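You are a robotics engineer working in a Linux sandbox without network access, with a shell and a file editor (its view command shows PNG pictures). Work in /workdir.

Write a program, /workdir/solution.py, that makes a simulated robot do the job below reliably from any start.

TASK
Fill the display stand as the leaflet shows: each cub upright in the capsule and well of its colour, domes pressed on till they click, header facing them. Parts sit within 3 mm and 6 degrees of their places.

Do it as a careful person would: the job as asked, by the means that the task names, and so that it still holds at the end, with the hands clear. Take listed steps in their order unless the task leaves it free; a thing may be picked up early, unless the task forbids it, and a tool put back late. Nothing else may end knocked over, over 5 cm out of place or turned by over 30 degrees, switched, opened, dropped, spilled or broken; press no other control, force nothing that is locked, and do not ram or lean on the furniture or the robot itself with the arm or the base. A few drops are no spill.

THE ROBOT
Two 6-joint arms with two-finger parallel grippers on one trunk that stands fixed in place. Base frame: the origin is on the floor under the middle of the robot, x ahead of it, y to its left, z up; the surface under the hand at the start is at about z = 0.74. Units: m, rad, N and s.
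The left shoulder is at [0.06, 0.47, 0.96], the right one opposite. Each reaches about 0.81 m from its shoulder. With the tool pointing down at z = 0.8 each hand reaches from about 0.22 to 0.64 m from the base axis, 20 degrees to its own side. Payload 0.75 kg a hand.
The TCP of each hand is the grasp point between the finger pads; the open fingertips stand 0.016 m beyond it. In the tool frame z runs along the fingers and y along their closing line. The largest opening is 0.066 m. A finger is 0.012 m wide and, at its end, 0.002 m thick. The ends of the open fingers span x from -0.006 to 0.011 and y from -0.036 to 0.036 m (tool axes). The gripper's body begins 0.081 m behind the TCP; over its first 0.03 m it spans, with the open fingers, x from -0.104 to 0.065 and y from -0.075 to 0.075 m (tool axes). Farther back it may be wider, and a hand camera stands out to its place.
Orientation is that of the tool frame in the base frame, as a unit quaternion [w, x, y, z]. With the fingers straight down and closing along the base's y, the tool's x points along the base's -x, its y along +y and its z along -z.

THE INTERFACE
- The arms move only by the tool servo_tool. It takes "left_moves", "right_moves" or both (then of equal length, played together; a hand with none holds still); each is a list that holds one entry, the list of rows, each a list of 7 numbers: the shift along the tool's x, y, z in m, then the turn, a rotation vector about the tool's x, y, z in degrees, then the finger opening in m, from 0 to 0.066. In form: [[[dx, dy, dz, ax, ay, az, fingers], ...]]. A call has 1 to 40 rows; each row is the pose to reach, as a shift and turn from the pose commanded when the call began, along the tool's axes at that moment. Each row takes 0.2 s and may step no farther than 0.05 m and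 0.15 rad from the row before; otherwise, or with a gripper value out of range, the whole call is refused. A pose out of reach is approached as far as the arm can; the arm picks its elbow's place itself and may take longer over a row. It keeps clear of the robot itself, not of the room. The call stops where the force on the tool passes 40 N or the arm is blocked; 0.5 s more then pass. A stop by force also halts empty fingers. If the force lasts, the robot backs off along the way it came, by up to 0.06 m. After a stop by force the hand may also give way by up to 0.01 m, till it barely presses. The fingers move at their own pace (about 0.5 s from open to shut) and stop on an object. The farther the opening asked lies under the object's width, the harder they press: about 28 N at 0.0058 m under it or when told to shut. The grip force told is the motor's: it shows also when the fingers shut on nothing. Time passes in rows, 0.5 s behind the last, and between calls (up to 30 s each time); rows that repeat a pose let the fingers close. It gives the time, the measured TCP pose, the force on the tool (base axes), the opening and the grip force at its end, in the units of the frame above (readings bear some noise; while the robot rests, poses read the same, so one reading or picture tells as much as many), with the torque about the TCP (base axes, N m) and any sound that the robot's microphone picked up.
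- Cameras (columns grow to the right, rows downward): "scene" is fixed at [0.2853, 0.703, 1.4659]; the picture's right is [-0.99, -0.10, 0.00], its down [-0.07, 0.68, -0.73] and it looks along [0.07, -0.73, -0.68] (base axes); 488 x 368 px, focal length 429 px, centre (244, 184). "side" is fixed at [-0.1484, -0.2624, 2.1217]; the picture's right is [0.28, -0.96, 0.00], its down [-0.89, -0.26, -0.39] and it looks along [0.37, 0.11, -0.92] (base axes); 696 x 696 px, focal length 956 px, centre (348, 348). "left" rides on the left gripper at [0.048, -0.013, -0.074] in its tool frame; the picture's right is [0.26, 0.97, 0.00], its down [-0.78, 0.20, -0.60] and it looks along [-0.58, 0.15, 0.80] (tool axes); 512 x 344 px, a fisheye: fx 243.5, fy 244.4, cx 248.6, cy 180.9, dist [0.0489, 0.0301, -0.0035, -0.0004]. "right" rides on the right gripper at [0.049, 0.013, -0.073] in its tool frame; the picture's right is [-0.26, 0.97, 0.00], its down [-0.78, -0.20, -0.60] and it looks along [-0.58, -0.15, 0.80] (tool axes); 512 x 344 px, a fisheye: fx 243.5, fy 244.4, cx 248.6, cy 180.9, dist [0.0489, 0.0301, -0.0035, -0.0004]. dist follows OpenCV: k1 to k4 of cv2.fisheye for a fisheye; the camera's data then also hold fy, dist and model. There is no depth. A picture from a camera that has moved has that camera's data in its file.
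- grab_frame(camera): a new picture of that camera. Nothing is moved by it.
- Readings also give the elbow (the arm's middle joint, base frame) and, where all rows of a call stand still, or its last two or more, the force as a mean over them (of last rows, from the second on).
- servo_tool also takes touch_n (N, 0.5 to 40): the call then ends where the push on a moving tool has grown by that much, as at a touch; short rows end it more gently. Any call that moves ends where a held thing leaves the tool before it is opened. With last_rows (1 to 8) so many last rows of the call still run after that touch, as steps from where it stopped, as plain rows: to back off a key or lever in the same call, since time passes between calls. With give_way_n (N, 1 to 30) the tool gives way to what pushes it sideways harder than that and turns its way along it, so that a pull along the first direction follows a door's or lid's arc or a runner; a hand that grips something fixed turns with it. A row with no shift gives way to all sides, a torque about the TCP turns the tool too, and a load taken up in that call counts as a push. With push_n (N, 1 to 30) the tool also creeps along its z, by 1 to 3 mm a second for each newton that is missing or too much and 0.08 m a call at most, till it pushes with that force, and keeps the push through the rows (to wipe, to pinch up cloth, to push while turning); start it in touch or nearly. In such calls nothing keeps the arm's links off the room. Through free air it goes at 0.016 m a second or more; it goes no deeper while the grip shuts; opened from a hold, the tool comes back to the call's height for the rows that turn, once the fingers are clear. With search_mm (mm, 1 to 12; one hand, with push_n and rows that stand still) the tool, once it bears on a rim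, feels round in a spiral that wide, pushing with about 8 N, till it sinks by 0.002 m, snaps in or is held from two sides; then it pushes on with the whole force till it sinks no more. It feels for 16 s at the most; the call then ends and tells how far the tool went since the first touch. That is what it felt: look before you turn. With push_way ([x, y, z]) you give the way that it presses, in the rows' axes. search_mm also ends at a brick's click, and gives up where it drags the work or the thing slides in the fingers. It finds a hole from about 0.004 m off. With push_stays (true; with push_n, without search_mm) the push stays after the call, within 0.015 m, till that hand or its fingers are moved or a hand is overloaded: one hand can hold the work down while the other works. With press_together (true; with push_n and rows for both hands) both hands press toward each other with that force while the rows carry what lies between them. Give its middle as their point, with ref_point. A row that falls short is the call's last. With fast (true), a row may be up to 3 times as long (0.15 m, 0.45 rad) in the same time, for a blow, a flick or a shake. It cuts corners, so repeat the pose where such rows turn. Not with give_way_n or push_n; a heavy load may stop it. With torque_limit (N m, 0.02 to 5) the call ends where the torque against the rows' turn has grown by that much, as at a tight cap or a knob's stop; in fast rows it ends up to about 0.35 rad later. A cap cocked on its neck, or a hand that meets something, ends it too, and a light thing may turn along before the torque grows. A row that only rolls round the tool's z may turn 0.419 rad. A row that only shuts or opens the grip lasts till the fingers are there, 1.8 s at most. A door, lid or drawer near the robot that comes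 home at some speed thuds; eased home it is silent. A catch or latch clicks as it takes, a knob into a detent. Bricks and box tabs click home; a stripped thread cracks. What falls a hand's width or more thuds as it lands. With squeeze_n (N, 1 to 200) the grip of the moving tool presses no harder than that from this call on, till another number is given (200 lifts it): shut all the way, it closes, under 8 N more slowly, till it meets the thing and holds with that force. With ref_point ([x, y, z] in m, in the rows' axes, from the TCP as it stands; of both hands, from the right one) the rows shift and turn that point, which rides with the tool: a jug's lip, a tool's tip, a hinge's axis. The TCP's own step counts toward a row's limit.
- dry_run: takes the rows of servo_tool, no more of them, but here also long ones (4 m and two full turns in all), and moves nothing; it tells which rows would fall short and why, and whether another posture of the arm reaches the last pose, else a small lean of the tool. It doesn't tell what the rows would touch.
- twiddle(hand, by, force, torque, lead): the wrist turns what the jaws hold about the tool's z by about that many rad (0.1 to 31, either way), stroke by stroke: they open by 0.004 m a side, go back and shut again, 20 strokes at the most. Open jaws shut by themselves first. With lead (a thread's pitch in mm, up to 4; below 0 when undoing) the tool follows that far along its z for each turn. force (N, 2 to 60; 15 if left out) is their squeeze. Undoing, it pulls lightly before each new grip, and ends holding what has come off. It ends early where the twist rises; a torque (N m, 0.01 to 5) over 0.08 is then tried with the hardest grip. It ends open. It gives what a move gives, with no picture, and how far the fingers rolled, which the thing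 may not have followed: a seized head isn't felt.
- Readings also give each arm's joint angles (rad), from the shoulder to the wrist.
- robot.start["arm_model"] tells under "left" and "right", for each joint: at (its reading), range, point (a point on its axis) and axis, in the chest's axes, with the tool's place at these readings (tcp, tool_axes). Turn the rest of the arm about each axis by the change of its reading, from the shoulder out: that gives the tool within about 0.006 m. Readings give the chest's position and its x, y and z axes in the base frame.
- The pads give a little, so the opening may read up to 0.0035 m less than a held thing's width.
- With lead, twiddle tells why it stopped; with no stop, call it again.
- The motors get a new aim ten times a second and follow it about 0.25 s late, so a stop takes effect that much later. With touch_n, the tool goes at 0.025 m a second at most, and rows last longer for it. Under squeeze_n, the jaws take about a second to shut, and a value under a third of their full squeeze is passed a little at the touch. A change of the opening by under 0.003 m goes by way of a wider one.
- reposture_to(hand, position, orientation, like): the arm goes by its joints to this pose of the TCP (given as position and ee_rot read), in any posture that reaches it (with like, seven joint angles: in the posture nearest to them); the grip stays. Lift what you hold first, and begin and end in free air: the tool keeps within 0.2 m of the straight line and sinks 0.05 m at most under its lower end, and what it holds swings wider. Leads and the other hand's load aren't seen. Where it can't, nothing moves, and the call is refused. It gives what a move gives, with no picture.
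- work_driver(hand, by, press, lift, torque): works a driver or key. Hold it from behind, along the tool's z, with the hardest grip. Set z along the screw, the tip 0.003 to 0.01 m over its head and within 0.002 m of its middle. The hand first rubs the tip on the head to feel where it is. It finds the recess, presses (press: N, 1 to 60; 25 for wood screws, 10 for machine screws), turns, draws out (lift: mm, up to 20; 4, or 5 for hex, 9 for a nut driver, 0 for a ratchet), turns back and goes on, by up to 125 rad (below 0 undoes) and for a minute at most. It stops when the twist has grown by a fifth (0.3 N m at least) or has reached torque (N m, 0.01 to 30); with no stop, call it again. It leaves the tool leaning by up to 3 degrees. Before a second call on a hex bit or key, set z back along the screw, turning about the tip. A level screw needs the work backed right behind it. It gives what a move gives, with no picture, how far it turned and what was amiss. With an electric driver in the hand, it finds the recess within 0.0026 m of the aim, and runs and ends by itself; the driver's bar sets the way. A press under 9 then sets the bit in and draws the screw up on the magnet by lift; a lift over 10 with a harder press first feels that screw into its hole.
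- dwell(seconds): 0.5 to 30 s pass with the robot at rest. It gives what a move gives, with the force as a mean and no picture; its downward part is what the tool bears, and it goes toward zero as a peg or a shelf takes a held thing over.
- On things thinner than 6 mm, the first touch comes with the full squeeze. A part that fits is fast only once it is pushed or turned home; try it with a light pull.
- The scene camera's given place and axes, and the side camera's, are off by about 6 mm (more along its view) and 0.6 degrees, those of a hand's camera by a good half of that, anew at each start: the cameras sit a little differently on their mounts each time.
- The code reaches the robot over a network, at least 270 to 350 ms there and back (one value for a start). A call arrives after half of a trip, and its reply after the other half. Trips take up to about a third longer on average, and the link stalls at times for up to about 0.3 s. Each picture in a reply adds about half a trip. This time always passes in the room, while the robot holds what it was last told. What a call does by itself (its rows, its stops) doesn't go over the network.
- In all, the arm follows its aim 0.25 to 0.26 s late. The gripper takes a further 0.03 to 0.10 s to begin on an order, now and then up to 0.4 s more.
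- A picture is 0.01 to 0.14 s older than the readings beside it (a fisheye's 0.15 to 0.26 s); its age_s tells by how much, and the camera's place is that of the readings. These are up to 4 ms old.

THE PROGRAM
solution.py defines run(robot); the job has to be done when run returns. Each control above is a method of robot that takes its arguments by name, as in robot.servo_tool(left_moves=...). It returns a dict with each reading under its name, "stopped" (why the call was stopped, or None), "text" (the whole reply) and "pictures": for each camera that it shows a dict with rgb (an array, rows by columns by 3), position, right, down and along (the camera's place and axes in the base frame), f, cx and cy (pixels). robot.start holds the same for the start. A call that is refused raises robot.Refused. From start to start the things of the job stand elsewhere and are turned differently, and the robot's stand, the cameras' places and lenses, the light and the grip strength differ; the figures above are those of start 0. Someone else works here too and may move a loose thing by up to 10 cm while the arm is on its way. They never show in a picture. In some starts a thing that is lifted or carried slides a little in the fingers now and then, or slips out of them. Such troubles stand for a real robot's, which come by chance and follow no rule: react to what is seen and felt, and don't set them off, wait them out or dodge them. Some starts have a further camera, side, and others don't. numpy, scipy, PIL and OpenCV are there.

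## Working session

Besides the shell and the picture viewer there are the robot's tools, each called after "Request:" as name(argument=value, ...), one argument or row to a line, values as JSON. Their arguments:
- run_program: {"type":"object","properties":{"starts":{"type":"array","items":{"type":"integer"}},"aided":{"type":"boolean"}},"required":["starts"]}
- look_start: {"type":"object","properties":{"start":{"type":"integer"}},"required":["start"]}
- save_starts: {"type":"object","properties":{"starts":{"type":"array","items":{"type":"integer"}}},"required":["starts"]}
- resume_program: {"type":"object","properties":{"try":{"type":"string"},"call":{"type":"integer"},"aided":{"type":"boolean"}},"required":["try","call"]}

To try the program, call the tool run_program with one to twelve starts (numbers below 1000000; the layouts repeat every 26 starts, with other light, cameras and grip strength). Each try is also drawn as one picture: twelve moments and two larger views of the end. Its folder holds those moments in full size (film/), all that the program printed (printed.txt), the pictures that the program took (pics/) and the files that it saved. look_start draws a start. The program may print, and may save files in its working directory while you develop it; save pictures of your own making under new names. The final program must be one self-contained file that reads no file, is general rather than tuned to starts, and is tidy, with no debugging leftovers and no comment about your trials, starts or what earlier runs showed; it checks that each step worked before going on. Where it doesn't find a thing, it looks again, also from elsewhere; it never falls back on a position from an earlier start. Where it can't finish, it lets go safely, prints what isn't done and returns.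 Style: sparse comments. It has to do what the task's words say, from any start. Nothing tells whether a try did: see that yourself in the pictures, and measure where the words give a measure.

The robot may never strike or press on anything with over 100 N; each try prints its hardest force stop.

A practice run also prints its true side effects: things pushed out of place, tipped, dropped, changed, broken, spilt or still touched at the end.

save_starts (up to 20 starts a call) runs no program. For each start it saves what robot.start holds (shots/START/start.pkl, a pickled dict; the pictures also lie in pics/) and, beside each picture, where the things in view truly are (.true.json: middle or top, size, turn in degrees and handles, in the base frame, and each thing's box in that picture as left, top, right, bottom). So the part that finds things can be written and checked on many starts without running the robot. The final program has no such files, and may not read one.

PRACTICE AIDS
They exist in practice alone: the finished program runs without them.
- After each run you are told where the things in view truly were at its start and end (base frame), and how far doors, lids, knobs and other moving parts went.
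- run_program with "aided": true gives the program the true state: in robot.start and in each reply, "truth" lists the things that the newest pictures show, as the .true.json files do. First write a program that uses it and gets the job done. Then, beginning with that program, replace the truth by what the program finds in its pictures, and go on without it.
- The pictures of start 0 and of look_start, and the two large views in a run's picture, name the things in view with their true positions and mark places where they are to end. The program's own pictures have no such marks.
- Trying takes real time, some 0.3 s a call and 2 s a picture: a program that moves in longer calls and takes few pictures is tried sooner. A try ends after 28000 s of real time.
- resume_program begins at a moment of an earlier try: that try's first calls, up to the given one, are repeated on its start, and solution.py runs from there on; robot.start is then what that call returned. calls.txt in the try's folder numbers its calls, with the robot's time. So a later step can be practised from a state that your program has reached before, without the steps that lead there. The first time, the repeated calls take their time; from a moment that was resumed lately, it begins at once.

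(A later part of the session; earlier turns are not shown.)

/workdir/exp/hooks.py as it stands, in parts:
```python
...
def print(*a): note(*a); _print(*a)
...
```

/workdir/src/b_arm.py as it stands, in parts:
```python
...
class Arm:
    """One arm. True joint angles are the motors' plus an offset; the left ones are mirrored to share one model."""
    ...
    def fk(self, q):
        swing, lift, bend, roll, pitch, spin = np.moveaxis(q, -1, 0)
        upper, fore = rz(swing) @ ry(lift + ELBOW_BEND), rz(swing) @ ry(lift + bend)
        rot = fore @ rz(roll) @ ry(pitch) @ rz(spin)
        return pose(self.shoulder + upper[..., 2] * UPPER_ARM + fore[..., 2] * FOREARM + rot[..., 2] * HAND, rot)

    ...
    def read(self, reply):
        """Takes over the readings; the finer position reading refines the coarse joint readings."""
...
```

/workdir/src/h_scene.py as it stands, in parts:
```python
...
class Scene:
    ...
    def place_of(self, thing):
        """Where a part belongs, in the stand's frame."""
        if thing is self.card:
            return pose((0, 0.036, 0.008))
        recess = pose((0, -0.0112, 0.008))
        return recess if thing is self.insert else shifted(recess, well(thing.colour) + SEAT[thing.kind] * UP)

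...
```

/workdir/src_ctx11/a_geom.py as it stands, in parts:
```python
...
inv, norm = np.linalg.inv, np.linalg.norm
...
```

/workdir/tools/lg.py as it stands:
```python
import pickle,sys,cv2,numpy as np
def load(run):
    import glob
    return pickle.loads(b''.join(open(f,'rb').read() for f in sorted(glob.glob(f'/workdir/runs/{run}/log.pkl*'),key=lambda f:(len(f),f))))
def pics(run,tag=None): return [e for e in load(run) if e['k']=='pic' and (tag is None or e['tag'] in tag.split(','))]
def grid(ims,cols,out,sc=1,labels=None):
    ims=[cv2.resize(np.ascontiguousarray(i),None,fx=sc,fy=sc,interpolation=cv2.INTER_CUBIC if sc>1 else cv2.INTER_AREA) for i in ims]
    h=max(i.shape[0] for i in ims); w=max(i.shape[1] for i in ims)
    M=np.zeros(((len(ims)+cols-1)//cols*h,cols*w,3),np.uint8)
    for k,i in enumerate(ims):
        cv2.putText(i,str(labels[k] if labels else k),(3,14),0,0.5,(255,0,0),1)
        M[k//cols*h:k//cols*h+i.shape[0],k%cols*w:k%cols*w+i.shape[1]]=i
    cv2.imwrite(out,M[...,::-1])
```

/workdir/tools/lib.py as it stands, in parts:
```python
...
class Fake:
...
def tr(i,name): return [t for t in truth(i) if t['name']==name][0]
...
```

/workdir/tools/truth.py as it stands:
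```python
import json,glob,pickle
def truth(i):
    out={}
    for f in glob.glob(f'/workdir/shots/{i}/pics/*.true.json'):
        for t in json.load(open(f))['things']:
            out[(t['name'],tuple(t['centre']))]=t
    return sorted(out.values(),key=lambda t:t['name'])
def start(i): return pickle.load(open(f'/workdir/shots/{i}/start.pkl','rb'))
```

```bash
cd /workdir && cat src/a_geom.py; cat tools/tilts.py tools/refit.py; grep -n "def prop_for" -A25 src/g_plan.py; sed -n 1,60p src/g_plan.py
```

```text
"""Fills the capsule display stand: insert, cups, cubs, domes and header card, in the leaflet's order."""
import functools
import itertools

import cv2
import numpy as np
from scipy import ndimage
from scipy.linalg import block_diag
from scipy.optimize import least_squares
from scipy.spatial.distance import cdist
from scipy.spatial.transform import Rotation

DEG = np.pi / 180
UP = np.array([0.0, 0.0, 1.0])
LEVEL = np.eye(3)[:2]
TABLE = 0.74
inv, norm = np.linalg.inv, np.linalg.norm


class Trouble(Exception):
    """A step did not work."""


# ---------------------------------------------------------------- geometry

def about(axis, angle):
    """Rotations about a base axis, for one angle or many."""
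    i, j = (axis + 1) % 3, (axis + 2) % 3
    rot = np.zeros(np.shape(angle) + (3, 3))
    rot[..., axis, axis] = 1
    rot[..., i, i] = rot[..., j, j] = np.cos(angle)
    rot[..., j, i], rot[..., i, j] = np.sin(angle), -np.sin(angle)
    return rot


rx, ry, rz = (functools.partial(about, axis) for axis in range(3))


def pose(p=(0, 0, 0), rot=np.eye(3)):
    T = np.zeros(np.broadcast_shapes(np.shape(p)[:-1], rot.shape[:-2]) + (4, 4))
    T[..., :3, :3], T[..., :3, 3], T[..., 3, 3] = rot, p, 1
    return T


def flat(x, y, yaw=0.0, z=TABLE):
    return pose((x, y, z), rz(yaw))


def apply(T, points):
    """Points under one pose, or under each of many."""
    return np.asarray(points) @ np.swapaxes(T[..., :3, :3], -1, -2) + (T[:3, 3] if T.ndim == 2 else T[..., None, :3, 3])


def turn(vector):
    return cv2.Rodrigues(np.asarray(vector, float))[0]


def turn_vector(rot):
    return Rotation.from_matrix(rot).as_rotvec()


def twist(x):
    return pose(x[:3], turn(x[3:6]))


def untwist(T):
    return np.r_[T[:3, 3], turn_vector(T[:3, :3])]


def shifted(T, by):
    return pose(T[..., :3, 3] + by, T[..., :3, :3])


def apart(T, other):
    """The shift and the turn from another pose to this one, in base axes."""
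    return np.r_[T[:3, 3] - other[:3, 3], turn_vector(T[:3, :3] @ other[:3, :3].T)]


def displaced(T, by):
    return pose(T[:3, 3] + by[:3], turn(by[3:]) @ T[:3, :3])


def turned(T, angles):
    """A pose turned on the spot by each of some angles, in degrees."""
    return pose(T[:3, 3], rz(np.array(angles) * DEG) @ T[:3, :3])


def yaw_of(T):
    return np.arctan2(T[1, 0], T[0, 0])


def levelled(T):
    return pose(T[:3, 3], rz(yaw_of(T)))


def tilt_of(T):
    return np.arccos(np.clip(T[2, 2], -1, 1))


def wrap(a):
    return (a + np.pi) % (2 * np.pi) - np.pi


def unit(v):
    return v / (norm(v, axis=-1, keepdims=True) + 1e-12)


def pointing(heading, lean=0.0):
    """Tool axes: fingers down and leaning towards heading, the camera behind them."""
    return rz(heading) @ ry(np.pi - lean)

# tilts.py: per carried cub: true tilt after the pick, on arrival (before corrections), at the last line-up; change of the estimate in the hand
exec(open('/workdir/tools/lib.py').read())
S=Scene(); A={h:Arm(Fake(start(0)),h) for h in('left','right')}; R=[]
for f in sorted(glob.glob('/workdir/v/slim_0*.pkl')):
    if f[16:19] in('038','039'): continue
    L=pickle.load(open(f,'rb')); P=[e for e in L if e['k']=='pic']
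    for i,e in enumerate(P):
        if e['tag']=='pick' and e.get('held') in(5,6,7):
            Q=[e]
            for q in P[i+1:]:
                if q.get('held')!=e['held']: break
                Q.append(q)
            sinks=[s['n'] for s in L if s['k']=='sink' and e['n']<s['n']<Q[-1]['n']]
            if not sinks: continue
            Q=[q for q in Q if q['n']<sinks[0]]+[[q for q in Q if q['n']>sinks[0]][0]]; name=str(S.things[e['held']]); a=A[e['h']]
            tt=[([t['tilt'] for t in q['truth'] or [] if t['name']==name]+[-1])[0] for q in Q]
            H=[a.fk(q['q']+q['off']) for q in Q]; I=[inv(h)@q['state'][e['held']][2] for h,q in zip(H,Q)]
            if tt[0]>20: continue
            z=(H[-2]@I[0])[:3,2]; y=H[-2][:3,1]; x=np.cross(y,UP); z1=(H[-2]@I[-1])[:3,2]
            R.append((name[0],a.polar(H[0])[4]/DEG,e['g']*1000,tt[0],tt[-2],np.hypot(z@x,z@y)/DEG,np.hypot(z1@x,z1@y)/DEG,(z1-z)@x/DEG,(z1-z)@y/DEG*a.sign,f[16:-4],e['n']))
pickle.dump(R,open('/workdir/v/tilts.pkl','wb'))
for c in 'pby':
  for top in (1,0):
    r=np.array([x[1:9] for x in R if x[0]==c and (x[1]<-10)==top])
    if len(r): print(c,'top' if top else 'side',len(r),'true at pick %.1f max %.0f | at line-up %.1f max %.0f | blind err %.1f | seen err %.1f | est change pitch %.1f±%.1f roll %.1f±%.1f'%(r[:,2].mean(),r[:,2].max(),r[:,3].mean(),r[:,3].max(),np.abs(r[:,3]-r[:,4]).mean(),np.abs(r[:,3]-r[:,5]).mean(),r[:,6].mean(),r[:,6].std(),r[:,7].mean(),r[:,7].std()))
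for x in R:
    if x[3]>=3 or x[4]>=4 or abs(x[4]-x[5])>2.5: print(x[0],'lean %.0f gap %.0f true %d -> %d | blind %.1f seen %.1f | dpitch %.1f droll %.1f'%x[1:9],*x[9:])
exec(open('/workdir/tools/lib.py').read())
def setup(run,n):
    L=load(run); arms,V=views(run); P=[e for e in L if e['k']=='pic']
    e,v=[(e,v) for e,v in zip(P,V) if e['n']==n][0]; v.arm.offset=e['off']; S=Scene()
    for t,s in zip(S.things,e['state']): t.T,t.mounted=s[2],bool(s[3])
    return S,v,e
290:    def prop_for(self, cub):
291-        """The stroke of the fingertips that takes a leaning cub's head over its feet, from just above the cup's lip.
292-        Returns the leg and the shift from its goal back to its start."""
293-        seat, lean = self.scene.goal_of(cub), cub.T[:3, 2] * (1, 1, 0)
294-        goal = pose(seat[:3, 3] + 0.028 * unit(lean) - HEAD[2] * lean + 0.007 * UP, rz(np.arctan2(lean[0], -lean[1])))
295-        back = 0.007 * unit(lean) + HEAD[2] * lean
296-        start, end = (self.ends(cub, T, self.blocks(cub, seat)) for T in (shifted(goal, back), goal))
297-        return self.best_leg(cub, start, end, goal), back
298-
299-    def spot_for(self, arm):
300-        """A free place on the table for the thing as it is held."""
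301-        thing = arm.held
302-        spots, taken = self.free_spots(thing)
303-        goals = np.concatenate([turned(spot, range(0, 360, 20)) for spot in spots[:25]])
304-        hands = goals @ inv(thing.in_hand)
305-        cost = self.efforts(thing, goals[0], hands)[self.arms.index(arm)]
306-        cost += crowding(hands, self.outline(arm), taken) + norm(hands[:, :3, 3] - arm.tcp[:3, 3], axis=1)
307-        return goals[cost.argmin()]
308-
309-    def nearness(self, arm, hands):
310-        """Grows as the hand, or what it holds, comes near anything at poses in free air."""
311-        return crowding(hands, self.outline(arm), self.obstacles(arm), 0.012)
312-
313-    def parking(self, arm):
314-        """Where a hand waits beside the work, with what it holds upright."""
315-        if not arm.held:


# ---------------------------------------------------------------- planning

TRUNK = np.array([(0, 0, 0, 0.175, 0.7, 0, 0, 0.83), (0, 0, 0, 0.16, 0.7, 0, 0, 0.92)]
                 + [(0.06, y, 0, 0, 0, radius, 0, top) for y in (-0.47, 0.47) for radius, top in ((0.1, 1.0), (0.06, 1.1))])
HOVER = 0.045
STAND_OFF = pose(-0.06 * UP)
# The direction, in tool axes, in which a hand camera has the clearest view.
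AIM = np.array([-0.35, 0, 0.94])
RELAY_COST, PASSING_COST, HOPELESS, IMPOSSIBLE = 3.0, 8.0, 30.0, 250.0
BODY = 0.001 * np.array(
    [(x, y, -81) for x in (-28, 0, 28) for y in range(-75, 76, 25)]
    + [(x, y, -100) for x in (-28, 28) for y in range(-63, 64, 25)]
    + [(x, y, -78) for x in (47, 65) for y in (-33, -11, 11, 33)]
    + [(x, y, z) for x, z in ((-55, -90), (-72, -88), (-88, -88), (-102, -91), (-108, -104), (-113, -118), (-118, -132))
       for y in (-36, -12, 12, 36)]
    + [(45 * x, 45 * y, z) for x, y, _ in around(8) for z in (-120, -140, -200, -240)])
# Where a part is pinched: height, how far the fingertips reach below that, its width, and the opening for it.
PINCH = {"insert": (0.0105, 0.003, 0.054, OPEN), "cup": (0.0165, 0.0045, 0.049, 0.064),
         "cub": (HEAD[2], 0.0055, 0.022, 0.04), "dome": (0.0045, 0.0025, 0.05, 0.064),
         "card": (0.082, 0.006, 0.003, 0.03)}


def fingers(opening):
    s = np.array([0, 0.06, 0.14, 0.25, 0.4, 0.6, 0.8, 1])[:, None, None]
    points = np.r_[((1 - s) * FINGER[0, :4] + s * FINGER[0, 4:]).reshape(-1, 3), FINGER[1, :6]]
    return np.r_[finger_points(points, opening, -1), finger_points(points, opening, 1)]


def in_blocks(points, blocks):
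    """Each point in the frame of each block: along, across and height."""
    dx, dy = points[..., 0, None] - blocks[:, 0], points[..., 1, None] - blocks[:, 1]
    cos, sin = np.cos(blocks[:, 2]), np.sin(blocks[:, 2])
    return cos * dx + sin * dy, cos * dy - sin * dx, points[..., -1, None]


def room_beside(points, blocks):
    """How far each point lies outside each block, seen from above."""
    x, y, _ = in_blocks(points, blocks)
    x, y = np.abs(x) - blocks[:, 3], np.abs(y) - blocks[:, 4]
    return np.hypot(np.maximum(x, 0), np.maximum(y, 0)) + np.minimum(np.maximum(x, y), 0) - blocks[:, 5]


def crowding(hands, points, blocks, scale=0.003):
    """Grows as points of the hand come near blocks or the table. Points far from the fingertips need more room."""
    if hands.ndim > 2 and len(hands) > 64:
        return np.concatenate([crowding(some, points, blocks, scale) for some in np.array_split(hands, len(hands) // 32)])
    margin = 0.08 * np.maximum(FINGER[0, 0, 2] - points[:, 2], 0)[:, None]
    points = apply(hands, points)
    near = norm(blocks[:, :2] - hands[..., :2, 3].reshape(-1, 1, 2), axis=-1).min(0)
    blocks = blocks[near < 0.24 + norm(blocks[:, 3:6], axis=1)]
    z = points[..., 2:]
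    room = np.concatenate([np.maximum(room_beside(points, blocks) - margin, 3 * (z - margin - blocks[:, 7])),
                           3 * (z - margin - TABLE) + 0.004], -1).min(-2)
    return 5 * (np.exp(-np.maximum(room, -0.03) / scale) + 20 * np.maximum(-room, 0) / scale).sum(-1)


def straining(arm, hands):
    """Grows as joints near their limits, and near poses at which the arm has fallen short."""
```

```bash
cd /workdir && export OMP_NUM_THREADS=1; cat tools/calls.py tools/story.py tools/flow.py tools/ims.py; ls -d runs/* tries/* 2>/dev/null | tail -15; grep -n "def load" -A8 tools/lib.py
```

```text
# calls.py RUN from to: the hand's pose at each call, relative to the first
exec(open('/workdir/tools/lib.py').read())
run=[r.split('/')[-1] for r in glob.glob('/workdir/runs/'+sys.argv[1]+'*')][0]; L=load(run); lo,hi=int(sys.argv[2]),int(sys.argv[3]); A={h:Arm(Fake(L[0]['start']),h) for h in('left','right')}; T0={}
f=lambda v:' '.join('%5.1f'%x for x in v)
for e in L:
    if not lo<=e.get('n',-1)<=hi: continue
    if e['k']=='call': o=e['o']
    if e['k']=='send':
        a=A[e['h']]; T=a.fk(e['q']); T0.setdefault(e['h'],T); d=apart(T,T0[e['h']]); c=apart(a.fk(e['c']),T)
        print(e['n'],e['h'][0],e['who'][-1][:6].ljust(6),f(d[:3]*1000),'|',f(d[3:]/DEG),'| cmd',f(c[:3]*1000),'| gap %.1f'%(o[e['h']+'_finger_gap']*1000),'F',' '.join('%.0f'%x for x in o[e['h']+'_force']),o.get('heard') or '',(o.get('stopped') or '')[:40])
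    if e['k']=='pic' and len(sys.argv)>4:
        print('   ',e['n'],' '.join('%s %.0f %.0f %.0f y%.0f t%d'%(t['name'][-4:],*np.array(t['centre'])*1000,t['yaw'],t['tilt']) for t in e['truth'] if any(t['name'].startswith(w) for w in sys.argv[4:]) and norm(np.subtract(t['centre'],A[e['h']].fk(e['q'])[:3,3]))<(0.2 if 'card' in t['name'] else .06)))
# story.py RUN from to "true name" index: at each picture, believed and true place of a thing, and the fits' shares
exec(open('/workdir/tools/lib.py').read())
L=load(sys.argv[1]); a,b=map(int,sys.argv[2:4]); F={}; i=int(sys.argv[5]); n=0; K=Scene().things[i]
for g in L:
    if g['k']=='fit': F.setdefault(g['n'],[]).append(g)
get=lambda e,n:([t for t in e['truth'] or [] if t['name']==n]+[None])[0]
for e in L:
    n=e.get('n',n)
    if not a<=n<=b: continue
    if e['k']=='pic' and e['tag']!='survey':
        s=e['state'][i][2]; t=get(e,sys.argv[4])
        print(e['n'],e['h'][0],e['tag'],'-' if s is None else '%.0f %.0f %.0f y%.0f'%(*K.middle(s)*1000,yaw_of(s)/DEG),'|',t and '%.0f %.0f %.0f y%.0f t%.0f'%(*np.array(t['centre'])*1000,t['yaw'],t['tilt']),' '.join('%s:%.2f'%(g['what'].split()[-1][:3] if g['who']!='joint' else 'J',g['share']) for g in F.get(e['n'],[]))[:70])
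    if e['k']=='note': print(e['text'])
# flow.py RUN from to: who made the calls, run-length coded
exec(open('/workdir/tools/lib.py').read())
L=load(sys.argv[1]); a,b=map(int,sys.argv[2:4]); out=[]; n=0
for e in L:
    n=e.get('n',n)
    if not a<=n<=b: continue
    w=None
    if e['k']=='send': w=e['h'][0]+':'+[x for x in e['who'] if x not in('steer','settle','descend','unload','follow','grip','nudge','<lambda>')+()][-1] if any(x not in('steer','settle','descend','unload','follow','grip','nudge') for x in e['who']) else None
    if e['k']=='note': w='"'+e['text'][:50]+'"'
    if w and (not out or out[-1][1]!=w): out.append((n,w))
print(' '.join('%d %s'%o for o in out))
# ims.py RUN from to [scale] [cols]: pictures with fitted models drawn
exec(open('/workdir/tools/lib.py').read())
run=[r.split('/')[-1] for r in glob.glob('/workdir/runs/'+sys.argv[1]+'*')][0]; L=load(run)
want=set()
for a in sys.argv[2].split(','):
    a=a.split('-'); want|=set(range(int(a[0]),int(a[-1])+1))
sc=float(sys.argv[3]) if len(sys.argv)>3 else 1; cols=int(sys.argv[4]) if len(sys.argv)>4 else 3; plain=len(sys.argv)>5
arms,V=views(run); P=[e for e in L if e['k']=='pic']; ims=[]; lab=[]
for e,v in zip(P,V):
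    if e['n'] not in want: continue
    v.arm.offset=e['off']; im=show(v,sc)
    for g in L:
        if g['k']=='fit' and g['n']==e['n'] and not plain:
            t=Thing(*e['state'][g['i']][:2],g['T'])
            for ed in t.edges(apply(inv(t.T),v.pose[:3,3])): dots(im,v.project(apply(t.T,ed.points)),sc,r=1 if sc>1.2 else 0)
    ims.append(im); lab.append('%d %s'%(e['n'],e['tag']))
grid(ims,cols,'/workdir/v/a.png',1,lab)
runs/040_start54
runs/040_start59
runs/040_start61
runs/040_start64
runs/040_start69
runs/041_start52
runs/041_start53
runs/041_start57
runs/041_start60
runs/041_start65
runs/041_start68
runs/041_start71
runs/041_start74
runs/041_start77
runs/041_start90
```

```bash
cd /workdir; cat src/e_shapes.py
```

```text
# ---------------------------------------------------------------- the parts
# Each part's frame lies under its middle, with z up and the display's front towards -y.

PITCH = 0.068
INSERT = np.array([0.102, 0.027, 0.014])
STAND = 0.001 * np.array([[(-110, -44.4, 0), (110, 44.4, 8)], [(-107.7, -43.8, 8), (107.7, 21.2, 13)],
                          [(-106.7, 29, 8), (-90, 43, 38)], [(90, 29, 8), (106.7, 43, 38)]])
CUP = lathe([(0.0247 * np.sqrt(1 - ((z - 0.02) / 0.022) ** 2), z) for z in np.linspace(0, 0.0183, 12)] + [(0.0204, 0.0233)])
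DOME = lathe([(0.025, 0)] + [(0.025 * np.cos(a), 0.005 + 0.025 * np.sin(a)) for a in np.linspace(0, np.pi / 2, 16)])
CARD = np.array([0.1, 0.0015, 0.11])
HEAD = np.array([0, 0, 0.0229])
FLOWER = np.array([0, 0, 0.0344])
# Head, snout, ears, arms and feet, then the body, then the flower: centre and radii.
CUB = 0.001 * np.array(
    [(0, 0, 22.9, 12.1, 10, 10.7), (0, -9.7, 20, 3.8, 1.8, 2.6)]
    + [(s * x, *rest) for s in (-1, 1) for x, *rest in
       ((10.1, 0, 28.7, 2.5, 1.9, 3), (8, -0.8, 9.1, 2.1, 2.2, 2.5), (4.5, -5.3, 2.3, 2.5, 2.6, 2.1))]
    + [(0, 0, 6, 6.3, 5.8, 7), (0, 0, 34.4, 4, 4, 2.2)]
    + [(-3.4 * y, 3.4 * x, 34.4, 2.9, 2.9, 2.2) for x, y, _ in around(5)])
SLIMMER = {"pink": 0.0, "blue": 0.00037, "yellow": 0.00037}


def well(colour):
    return np.array([(COLOURS.index(colour) - 1) * PITCH, 0, 0])


def stand_edges(eye):
    return [box_outline("green-red", STAND, eye, 0.005, 8), box_outline("green", STAND, eye, 0.015, 5)]


def insert_edges(eye):
    x, y, z = INSERT
    edges = []
    for colour in COLOURS:
        edges += [circle(colour, well(colour) + z * UP, 0.0244, 40, "ridge"),
                  circle(colour, well(colour) + 0.006 * UP, 0.0127, 20)]
    for s in (-1, 1):
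        edges += [straight("light", (-x, s * y, z), (x, s * y, z), (0, s, 0), 30, 0.03),
                  straight("light", (s * x, -y, z), (s * x, y, z), (s, 0, 0), 10)]
    return joined(edges)


def cup_edges(colour, eye, seated):
    """In its well, a cup's outline is lost in the well's ring of the same colour."""
    lip = [circle("dark", 0.0237 * UP, 0.0196, 48), circle("light", 0.0233 * UP, 0.02045, 48, "ridge")]
    return lip if seated else lip + [outline(colour, CUP, eye, 60)]


def cub_edges(colour, eye):
    names = np.array([colour] * 8 + [""] + ["purple"] * 6)
    return lumps_outline(names, CUB[:, :3], CUB[:, 3:] - SLIMMER[colour], eye)


def dome_edges(eye):
    return [outline("glass", 0.975 * DOME, eye, 90)]


def card_edges(eye):
    x, y, z = CARD
    return [box_outline("no blue", np.array([[(-x, -y, 0), (x, y, z)]]), eye, (0.005, 0.005, 0.0025), 1, "step")]


def rim(x, y):
    return [(s * (x - 6), 0, 6, y, 0, 16) for s in (-1, 1)] + [(0, s * (y - 6), x, 6, 0, 16) for s in (-1, 1)]


# Upright blocks that enclose each kind of thing: x, y, half length, half width, rounding and top, in mm.
BLOCKS = {
    "stand": [(0, 0, 110, 44.4, 0, 8), (0, -11.3, 107.7, 32.5, 0, 13), (-98.4, 36, 8.4, 7, 0, 38),
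              (98.4, 36, 8.4, 7, 0, 38)],
    "insert": [(0, 0, 102, 27, 0, 14)],
    "cup": [(0, 0, 0, 0, 24.5, 23)],
    "cub": [(0, 0, 0, 0, 12.5, 37)],
    "dome": [(0, 0, 0, 0, 25, 15), (0, 0, 0, 0, 22, 23), (0, 0, 0, 0, 16, 30)],
    "card": [(0, 0, 100, 2, 0, 110)],
    "holder": [(0, 0, 60, 26, 0, 24)],
    "leaflet": [(0, 0, 215, 100 - 16 * k, 0, 45 * (k + 1)) for k in range(6)],
    "cup tray": rim(100, 135),
    "cub tray": rim(95, 55),
}
ROUND, LONG = ("cup", "dome"), ("insert", "card")
CLOUDS = {"cup": CUP, "dome": DOME,
          "cub": (CUB[:, None, :3] + CUB[:, None, 3:] * unit(np.array(list(np.ndindex(3, 3, 3))) - 1.0)).reshape(-1, 3)}


class Thing:
    def __init__(self, kind, colour="", T=None):
        self.kind, self.colour, self.T = kind, colour, T
        self.sizes = 0.001 * np.array(BLOCKS[kind])
        self.in_hand, self.mounted, self.absent = None, False, []

    def __str__(self):
        return f"{self.colour} {self.kind}".strip()

    def edges(self, eye):
        if self.kind == "cup":
            return cup_edges(self.colour, eye, self.mounted)
        if self.kind == "cub":
            return cub_edges(self.colour, eye)
        return {"stand": stand_edges, "insert": insert_edges, "dome": dome_edges, "card": card_edges}[self.kind](eye)

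    @property
    def height(self):
        return self.sizes[:, 5].max()

    @property
    def reach(self):
        """How far the thing extends from its upright axis."""
        return (norm(np.abs(self.sizes[:, :2]) + self.sizes[:, 2:4], axis=1) + self.sizes[:, 4]).max()

    def middle(self, T=None):
        return apply(self.T if T is None else T, self.height / 2 * UP)

    def blocks(self, T=None):
        """Rows of x, y, yaw, half length, half width, rounding, bottom and top."""
        T = self.T if T is None else T
        if tilt_of(T) > 25 * DEG and self.kind in CLOUDS:
            x, y, z = self.middle(T)
            return np.array([(x, y, 0, 0, 0, max(self.reach, self.height / 2), z - self.reach, z + self.reach)])
        rows = []
        for x, y, length, width, rounding, top in self.sizes:
            x, y, z = apply(T, (x, y, top / 2))
            rows.append((x, y, yaw_of(T), length, width, rounding, z - top / 2, z + top / 2))
        return np.array(rows)

    def footprint(self):
        half = (np.abs(self.sizes[:, :2]) + self.sizes[:, 2:4]).max(0)
        return np.array([(*self.middle()[:2], yaw_of(self.T), *half, self.sizes[0, 4], TABLE, TABLE + self.height)])

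    def lowest(self, T):
        return apply(T, CLOUDS.get(self.kind, [0 * UP]))[:, 2].min()

    def resting(self, rot, floor):
        """The thing with other axes, its middle over the same spot and its lowest point on the floor."""
        T = pose(self.middle() - rot[:, 2] * self.height / 2, rot)
        return shifted(T, (floor - self.lowest(T)) * UP)

    def hull(self):
        if self.kind in CLOUDS:
            return np.r_[self.reach * around(12), self.reach * around(12) + self.height * UP]
        length, width = self.sizes[0, 2:4]
        return np.array([(x, y, 0) for x in np.linspace(-length, length, 15) for y in (-width, 0, width)]
                        + [(x, 0, self.height) for x in (-length, 0, length)])
```

```bash
cd /workdir && export OMP_NUM_THREADS=1; python3 tools/calls.py 041_start71 484 530 header display; python3 tools/calls.py 041_start57 400 445 header display
```

```text
484 l unload   0.0   0.0   0.0 |   0.0   0.0   0.0 | cmd   0.8  -1.2   5.7 | gap 1.4 F 3 -2 -1  
    485 card 484 34 829 y-94 t2
    486 
487 l steer    1.7  -1.5  14.4 |   0.2   0.3   0.1 | cmd   0.8  -2.2  10.9 | gap 1.3 F -5 5 -4  
488 l glide   -2.1  -2.5  15.0 |   2.1  -0.9  -0.0 | cmd  -0.2   4.0  -6.7 | gap 1.3 F 1 -2 4  
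489 l glide   -2.6  -1.9  13.2 |   2.2  -1.0  -0.4 | cmd   0.0   3.6  -5.4 | gap 1.3 F 2 -3 3  
    490 card 482 33 841 y-94 t1
    491 
492 l glide   -1.5  -1.4  12.5 |   1.8   0.3  -0.1 | cmd  -0.4   3.0  -5.3 | gap 1.3 F 1 -2 4  
    493 card 482 34 841 y-94 t1
    494 
495 l nudge    0.4  -1.4  -0.2 |   1.4   0.1   0.1 | cmd  -2.3   3.0 -10.7 | gap 1.8 F 2 -1 6  
496 l unload  -0.0  -1.2  -0.3 |   1.5   0.2   0.1 | cmd   0.4  -1.0   6.8 | gap 1.8 F 4 -3 -1  
    497 card 484 34 828 y-95 t2
    498 
499 l grip    -0.3  -1.6   0.1 |   1.5   0.1  -0.1 | cmd   0.7  -0.6   6.4 | gap 7.5 F -6 5 -1  
    500 card 483 38 815 y-94 t6
    501 
502 l grip    -0.4  -1.7   0.6 |   1.4   0.2  -0.0 | cmd   0.8  -0.5   6.0 | gap 1.6 F -3 2 -0  
503 l steer    1.1  -1.9  12.9 |   1.8   0.3  -0.2 | cmd   1.8  -1.3  11.2 | gap 1.6 F -6 3 -5  
504 l glide   -1.2  -2.2  15.8 |   1.8  -0.3  -0.7 | cmd  -0.6   4.9  -8.5 | gap 1.5 F 1 -2 6  
505 l glide   -1.0  -1.9  19.1 |   1.7  -0.3  -0.4 | cmd  -0.9   4.9 -12.4 | gap 1.5 F 5 -5 10  
506 l glide    0.6  -1.7  19.1 |   2.0  -0.5  -0.5 | cmd  -2.9   5.2 -14.7 | gap 1.5 F -1 1 10  
    507 card 484 41 833 y-95 t2
    508 
509 l glide    1.9  -4.0  21.6 |   2.6   0.2  -0.1 | cmd  -0.4   2.8  -5.7 | gap 1.5 F 2 -2 2  
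510 l glide    1.5  -6.4  21.8 |   2.7  -0.1  -0.4 | cmd   0.0   4.6  -5.0 | gap 1.5 F 2 -2 4  
511 l glide    2.1  -5.1  25.6 |   2.2   0.1  -0.1 | cmd  -0.4   3.3  -6.3 | gap 1.5 F 0 -2 4  
    512 card 487 38 839 y-94 t1
    513 
514 l glide    2.0  -7.4  27.9 |   1.8  -0.1   0.8 | cmd  -0.6   4.1  -6.6 | gap 1.5 F 2 -1 4  
515 l glide    1.2  -6.4  27.3 |   1.9   0.2   0.7 | cmd   0.1   3.6  -6.3 | gap 1.5 F 1 -2 3  
516 l glide    1.6  -7.2  26.8 |   2.0   0.1   0.9 | cmd  -0.3   4.0  -6.2 | gap 1.5 F 0 -2 4  
    517 card 486 36 841 y-93 t1
    518 
519 l nudge    3.0  -5.6   8.6 |   1.9   0.3   1.1 | cmd  -1.7   2.4  -6.0 | gap 1.6 F 3 -3 5  
    520 card 487 38 823 y-93 t1
    521 
522 l grip     3.1  -5.4   7.8 |   1.9   0.3   1.1 | cmd  -1.8   2.3  -5.2 | gap 7.0 F -1 0 2  
    523 card 486 38 803 y-94 t0
    524 
525 l grip     3.0  -5.3   7.0 |   2.0   0.4   1.1 | cmd  -1.7   2.2  -4.4 | gap 30.1 F -3 2 2  
526 l steer    3.1  -5.8  20.5 |   2.4   0.8   0.8 | cmd   0.4   0.5   0.9 | gap 30.1 F -10 9 -1  
527 l steer    2.5  -4.7  52.2 |   2.1   0.4   1.1 | cmd   0.8  -2.0  15.7 | gap 30.1 F 0 1 -6  
    528 card 487 37 803 y-94 t2
    529 
530 r follow   0.0   0.0   0.0 |   0.0   0.0   0.0 | cmd  -1.8  -0.9   2.4 | gap 64.7 F 5 1 4  
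400 r glide    0.0   0.0   0.0 |   0.0   0.0   0.0 | cmd  -3.5  -0.9  -4.5 | gap 1.7 F 2 1 4  
401 r glide    0.1  -0.8   0.4 |  -0.4   0.0   0.2 | cmd  -3.6  -0.4  -4.9 | gap 1.7 F 2 1 3  
    402 card 463 27 841 y50 t0
    403 card 463 27 841 y50 t0
404 r glide    1.0  -1.5   3.1 |  -0.3   0.3  -0.2 | cmd  -3.1   0.4  -4.7 | gap 1.7 F 2 2 4  
    405 card 464 27 844 y50 t0
    406 card 464 26 844 y50 t0
407 r glide    1.2  -0.8   0.4 |  -0.6   0.9   0.3 | cmd  -2.9  -0.1  -4.3 | gap 1.7 F 2 2 4  
408 r glide    1.2  -0.0   1.0 |  -0.2   0.6   0.2 | cmd  -2.7  -0.6  -4.9 | gap 1.7 F 2 -1 4  
409 r glide    2.0  -0.8   1.4 |  -0.2   0.7   0.4 | cmd  -3.2   0.1  -5.3 | gap 1.7 F 2 1 4  
    410 card 464 28 842 y50 t1
    411 card 463 28 842 y50 t1
412 r nudge    2.2   0.2 -12.4 |   0.0   0.6   0.4 | cmd  -3.4  -0.9  -7.2 | gap 1.7 F 1 0 4  
413 r unload   1.7   0.0 -12.7 |  -0.2   0.4  -0.1 | cmd   1.1   1.1   4.6 | gap 1.8 F -1 -0 -1  
    414 card 465 29 829 y50 t1
    415 card 465 29 829 y50 t1
416 r grip     1.8   0.9 -12.0 |   0.1   0.5  -0.2 | cmd   1.0   0.2   3.9 | gap 7.3 F 0 2 -0  
    417 card 461 24 816 y50 t8
    418 card 461 24 816 y50 t8
419 r grip     1.6   1.2 -11.8 |  -0.0   0.3   0.3 | cmd   1.2  -0.1   3.7 | gap 1.5 F -1 0 0  
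420 r steer    3.5   2.7   3.1 |  -1.0   1.0   0.3 | cmd   2.7   2.4  14.0 | gap 1.5 F 0 2 -6  
421 r glide    2.0   0.5   1.2 |  -0.5   1.0  -0.5 | cmd  -3.6  -0.8  -4.8 | gap 1.5 F 2 2 4  
422 r glide    1.6   0.1   1.7 |  -0.7   0.7   0.0 | cmd  -3.4  -0.6  -5.4 | gap 1.5 F 2 1 5  
    423 card 459 23 829 y50 t7
    424 card 459 23 829 y50 t7
425 r glide   12.2   9.1  23.7 |  -6.2   4.8  -0.3 | cmd  -3.1  -0.2  -4.8 | gap 1.5 F 2 1 4  
    426 card 464 27 841 y50 t1
    427 card 464 27 841 y50 t1
428 r glide   13.0  11.5  26.3 |  -6.7   5.0  -0.8 | cmd  -3.3  -0.2  -5.5 | gap 1.5 F 3 1 3  
    429 card 465 29 843 y50 t1
    430 card 464 29 843 y50 t1
431 r nudge   13.1  12.4   8.8 |  -6.5   4.8  -0.7 | cmd  -3.4  -1.0  -8.3 | gap 1.5 F 1 -0 6  
432 r unload  12.9  12.5   8.6 |  -6.5   4.9  -0.8 | cmd   0.5   0.1   5.2 | gap 1.5 F 3 4 -1  
    433 card 466 31 828 y50 t1
    434 card 466 31 828 y50 t1
435 r grip    13.1  12.0   8.7 |  -6.5   4.8  -0.8 | cmd   0.3   0.6   5.1 | gap 7.2 F 1 1 -1  
    436 card 463 27 817 y50 t7
    437 card 463 27 817 y50 t7
438 r grip    13.3  12.5   9.1 |  -6.4   4.7  -0.8 | cmd   0.1   0.1   4.7 | gap 0.0 F 3 4 -0  
439 r steer   14.7  13.8  27.3 |  -7.2   5.4  -1.0 | cmd   0.7   3.1  14.5 | gap 0.0 F 1 1 -6  
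440 r glide   14.1  13.9  24.8 |  -7.3   5.8  -0.8 | cmd  -3.4  -0.5  -5.6 | gap 0.0 F 1 2 4  
441 r steer   14.0  13.3  37.1 |  -8.8   7.0  -1.1 | cmd  -0.2   3.3  12.6 | gap 0.0 F -1 -1 -5  
442 r steer   14.2  14.3  71.4 |  -7.2   5.9  -1.2 | cmd   1.4   0.8  15.0 | gap 0.0 F 1 2 -5  
443 r follow -130.7 -470.3 147.5 | -16.2  33.6 -50.1 | cmd  -2.5  -1.1   1.7 | gap 65.9 F 6 0 4  
444 l follow   0.0   0.0   0.0 |   0.0   0.0   0.0 | cmd  -1.8  -2.6  -1.4 | gap 65.7 F -9 12 -2  
    445 card 463 27 817 y50 t7
```

```bash
cd /workdir && export OMP_NUM_THREADS=1; cat > tools/slid.py <<'E'
# slid.py: each easing of the card: hand lean, hold in the card's frame, and the outcome
exec(open('/workdir/tools/lib.py').read())
S=Scene(); A={h:Arm(Fake(start(0)),h) for h in('left','right')}
for f in sorted(glob.glob('/workdir/v/slim_0*.pkl')):
    L=pickle.load(open(f,'rb')); P=[]
    for e in L:
        if e['k']=='pic': P.append(e)
        if e['k']=='note' and e['text'].startswith('slid'):
            q=P[-2]; a=A[q['h']]; H=a.fk(q['q']+q['off']); st=q['state'][0][2]; C=q['state'][11][2]; seat=st@S.place_of(S.card)
            h=inv(seat)@H; c=inv(seat)@C; tr=lambda p:[(round(t['centre'][2]*1000-803),t['tilt']) for t in p['truth'] or [] if t['name']=='header card']
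            print(f[16:-4],q['n'],q['h'][0],'hand',(h[:3,3]*1000).round(),'z',h[:3,2].round(2),'card',(c[:3,3]*1000).round(1),tr(P[-3]),tr(P[-1]),e['text'][5:])
E
python3 tools/slid.py
```

```text
034_start11 411 l hand [-11.   3. 103.] z [-0.34  0.01 -0.94] card [ 0.3  4.3 15. ] [(19, 0)] [(0, 0)] [0.5 0.  0.7 0. ]
034_start13 402 r hand [ 71.   2. 107.] z [-0.44 -0.   -0.9 ] card [-0.  1. 20.] [(21, 0)] [(0, 0)] [ 0.8  0.   0.9 -0.1]
034_start14 436 l hand [ 24.  -1. 105.] z [-0.58 -0.   -0.81] card [ 0.9 -0.5 17.5] [(21, 1)] [(0, 0)] [ 0.3  1.   0.5 -0.1]
034_start15 412 l hand [-21.   0. 107.] z [ 0.12  0.01 -0.99] card [ 0.3  0.9 20.4] [(21, 0)] [(0, 0)] [ 0.6  0.   0.6 -0.1]
034_start16 410 r hand [ 66.  -3. 110.] z [-0.51 -0.   -0.86] card [-2.2 -2.1 25.1] [(23, 2)] [(0, 2)] [0.4 0.  0.9 0.1]
034_start9 567 r hand [ 93.  -1. 104.] z [-0.63 -0.01 -0.77] card [ 0.2 -2.4 16.6] [(20, 0)] [(0, 1)] [0.7 0.  0.4 0. ]
035_start20 167 r hand [ 86.  -1. 107.] z [-0.73 -0.   -0.68] card [-1.5  1.6 24. ] [(23, 1)] [(0, 0)] [ 1.   0.   0.3 -0. ]
035_start22 172 r hand [-83.   1. 114.] z [ 0.58  0.   -0.81] card [ 0.3  0.5 20.7] [(23, 3)] [(13, 8)] [ 5.2 12.2  7.6  0.1]
035_start22 191 r hand [-74.   1. 130.] z [ 0.47 -0.01 -0.88] card [-1.1 -0.3 17.8] [(21, 1)] [(0, 0)] [1.3 0.  0.4 0.2]
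035_start5 173 r hand [-91.  -1. 112.] z [ 0.53  0.01 -0.85] card [ 1.8 -0.4 18.6] [(20, 0)] [(0, 0)] [0.7 0.1 0.3 0.1]
035_start9 165 r hand [ 82.  -2. 104.] z [-0.72  0.01 -0.7 ] card [-0.  -1.6 18.5] [(18, 2)] [(0, 0)] [0.5 0.  0.1 0. ]
036_start17 768 l hand [ 78.   0. 113.] z [-0.71  0.   -0.7 ] card [ 0.6  0.6 20.4] [(23, 1)] [(0, 0)] [0.2 0.  0.7 0. ]
036_start18 414 l hand [-23.  -0. 104.] z [ 0.51 -0.01 -0.86] card [-0.4 -0.1 18.7] [(19, 0)] [(0, 0)] [0.7 0.  1.4 0.1]
036_start20 434 l hand [-30.   1. 102.] z [ 0.41 -0.01 -0.91] card [-0.1  0.4 18.1] [(19, 1)] [(0, 0)] [ 0.7  0.   0.4 -0.1]
036_start24 531 l hand [-25.  -1. 106.] z [ 0.51  0.01 -0.86] card [-1.2 -0.8 16.9] [(19, 0)] [(0, 0)] [0.3 0.  0.5 0. ]
036_start5 444 r hand [-89.  -0. 120.] z [ 0.5  -0.   -0.86] card [ 3.2 -0.8 26.6] [(26, 1)] [(13, 8)] [ 4.6 11.8  7.5  0.1]
036_start5 461 r hand [-78.  -1. 136.] z [ 0.39  0.   -0.92] card [-2.  -0.8 16.9] [(21, 1)] [(0, 0)] [ 0.7  0.2  0.5 -0.1]
037_start17 566 r hand [ 32.   1. 112.] z [ 0.1  -0.01 -1.  ] card [-0.1  0.  16.2] [(21, 0)] [(0, 0)] [ 0.9  0.   1.  -0.3]
037_start21 388 l hand [-53.   1. 106.] z [ 0.71 -0.   -0.7 ] card [-1.1  0.5 14.6] [(18, 1)] [(0, 2)] [ 0.9  0.1  0.4 -0.1]
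037_start23 411 l hand [  5.  -0. 113.] z [ 0. -0. -1.] card [ 0.1  0.7 23.6] [(25, 1)] [(0, 0)] [ 0.6  0.   0.4 -0.1]
037_start35 496 r hand [ 87.  -0. 104.] z [-0.72  0.   -0.69] card [-0.2  1.8 22.5] [(23, 2)] [(0, 0)] [1.9 0.  1.3 0. ]
037_start38 441 l hand [-69.  -0. 102.] z [ 0.72  0.   -0.69] card [-0.9 -0.5 17.8] [(20, 0)] [(0, 0)] [0.5 0.  0.6 0. ]
037_start46 424 r hand [ 68.  -2. 109.] z [-0.65  0.   -0.76] card [ 0.4  0.  22.4] [(24, 2)] [(0, 0)] [1.1 0.  0.3 0.1]
038_start27 488 l hand [-22.   1. 108.] z [ 0.26 -0.   -0.97] card [-0.3  1.4 17.4] [(19, 1)] [(0, 0)] [ 0.3  0.   0.9 -0. ]
038_start29 834 l hand [-34.  -0. 115.] z [ 0.58 -0.01 -0.81] card [ 0.  -0.1 20.8] [(20, 1)] [(0, 0)] [1.4 0.  1.5 0. ]
038_start32 616 l hand [-20.  -0. 109.] z [ 0.29  0.   -0.96] card [ 0.   0.  18.8] [(21, 1)] [(0, 0)] [ 0.4  0.   1.1 -0. ]
040_start22 686 r hand [-79.   1. 116.] z [ 0.55 -0.   -0.84] card [-1.   0.2 19.7] [(24, 0)] [(0, 0)] [0.9 0.  1.3 0. ]
040_start29 441 l hand [-26.  -2.  98.] z [ 0.74 -0.   -0.67] card [-0.1 -2.6 16.2] [(18, 1)] [(0, 0)] [0.5 0.  1.2 0.1]
040_start30 491 r hand [ 92.   0. 107.] z [-0.77 -0.01 -0.64] card [ 0.2 -1.7 15. ] [(19, 0)] [(0, 0)] [ 0.7  0.   0.5 -0.2]
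040_start54 490 l hand [-39.  -1. 100.] z [ 0.7  -0.   -0.71] card [-1.7 -1.2 15.6] [(16, 0)] [(0, 0)] [1.1 0.  0.6 0.1]
040_start59 434 r hand [ 48.   2. 112.] z [-0.18 -0.   -0.98] card [-1.  2. 21.] [(25, 0)] [(0, 0)] [1.9 0.  2.4 0.2]
040_start61 427 r hand [ 86.  -1. 100.] z [-0.73 -0.   -0.69] card [-0.1 -0.8 18.1] [(19, 2)] [(0, 0)] [0.9 0.  0.6 0. ]
040_start64 487 l hand [-46.  -0. 109.] z [ 0.82  0.   -0.58] card [-0.8 -0.9 20.1] [(22, 0)] [(0, 0)] [0.5 0.  0.2 0. ]
040_start69 607 r hand [ 76.   1. 113.] z [ 0.33  0.01 -0.94] card [ 1.1  1.2 17.2] [(20, 1)] [(0, 0)] [ 0.2  0.   0.4 -0.2]
041_start52 514 l hand [-53.  -1. 111.] z [ 0.71 -0.   -0.7 ] card [-0.5 -0.7 23.9] [(24, 1)] [(0, 0)] [0.9 0.  1.1 0.1]
041_start53 368 l hand [-23.  -0. 108.] z [ 0.28  0.   -0.96] card [ 0.9  1.2 18.5] [(19, 1)] [(0, 0)] [ 0.4  0.   0.8 -0. ]
041_start57 417 r hand [-90.   0. 120.] z [ 0.57 -0.   -0.82] card [ 2.7  0.3 26.4] [(26, 1)] [(13, 8)] [ 4.7 12.1  7.5 -0.1]
041_start57 436 r hand [-77.  -1. 141.] z [ 0.46 -0.   -0.89] card [ 1.  -1.3 23.8] [(25, 1)] [(14, 7)] [ 4.6 12.6  6.2  0. ]
041_start57 538 r hand [-90.   0. 100.] z [-0.06 -0.01 -1.  ] card [-2.  -0.7 16.3] [(19, 1)] [(0, 1)] [ 0.6  0.9  1.5 -0.2]
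041_start60 474 l hand [ -4.  -1. 108.] z [ 0.17  0.01 -0.99] card [-0.3 -0.5 18.8] [(21, 0)] [(0, 0)] [0.3 0.  0.2 0. ]
041_start68 466 r hand [ 70.  -1. 109.] z [-0.49  0.   -0.87] card [ 2.7 -0.7 18.5] [(20, 1)] [(0, 0)] [ 1.2  0.   1.2 -0.1]
041_start71 500 l hand [-21.   1. 113.] z [ 0.34 -0.   -0.94] card [ 2.   1.7 24.9] [(25, 2)] [(12, 6)] [ 4.6 12.4  6.2 -0. ]
041_start71 523 l hand [-13.   1. 121.] z [ 0.32  0.   -0.95] card [-0.5 -0.3 19. ] [(19, 1)] [(0, 0)] [0.3 0.  0.5 0.1]
041_start74 566 r hand [-83.   1. 116.] z [ 0.57 -0.01 -0.82] card [-2.4 -0.3 19.7] [(25, 1)] [(0, 2)] [ 2.1  0.   2.2 -0. ]
041_start77 476 l hand [ -5.   1. 107.] z [ 0.09 -0.01 -1.  ] card [ 0.1  0.5 18.8] [(20, 1)] [(0, 0)] [0.2 0.  0.3 0. ]
041_start90 437 l hand [-49.   0. 112.] z [ 0.83 -0.01 -0.56] card [-0.5 -0.6 19.8] [(21, 0)] [(0, 0)] [ 0.7  0.   0.6 -0.1]
```

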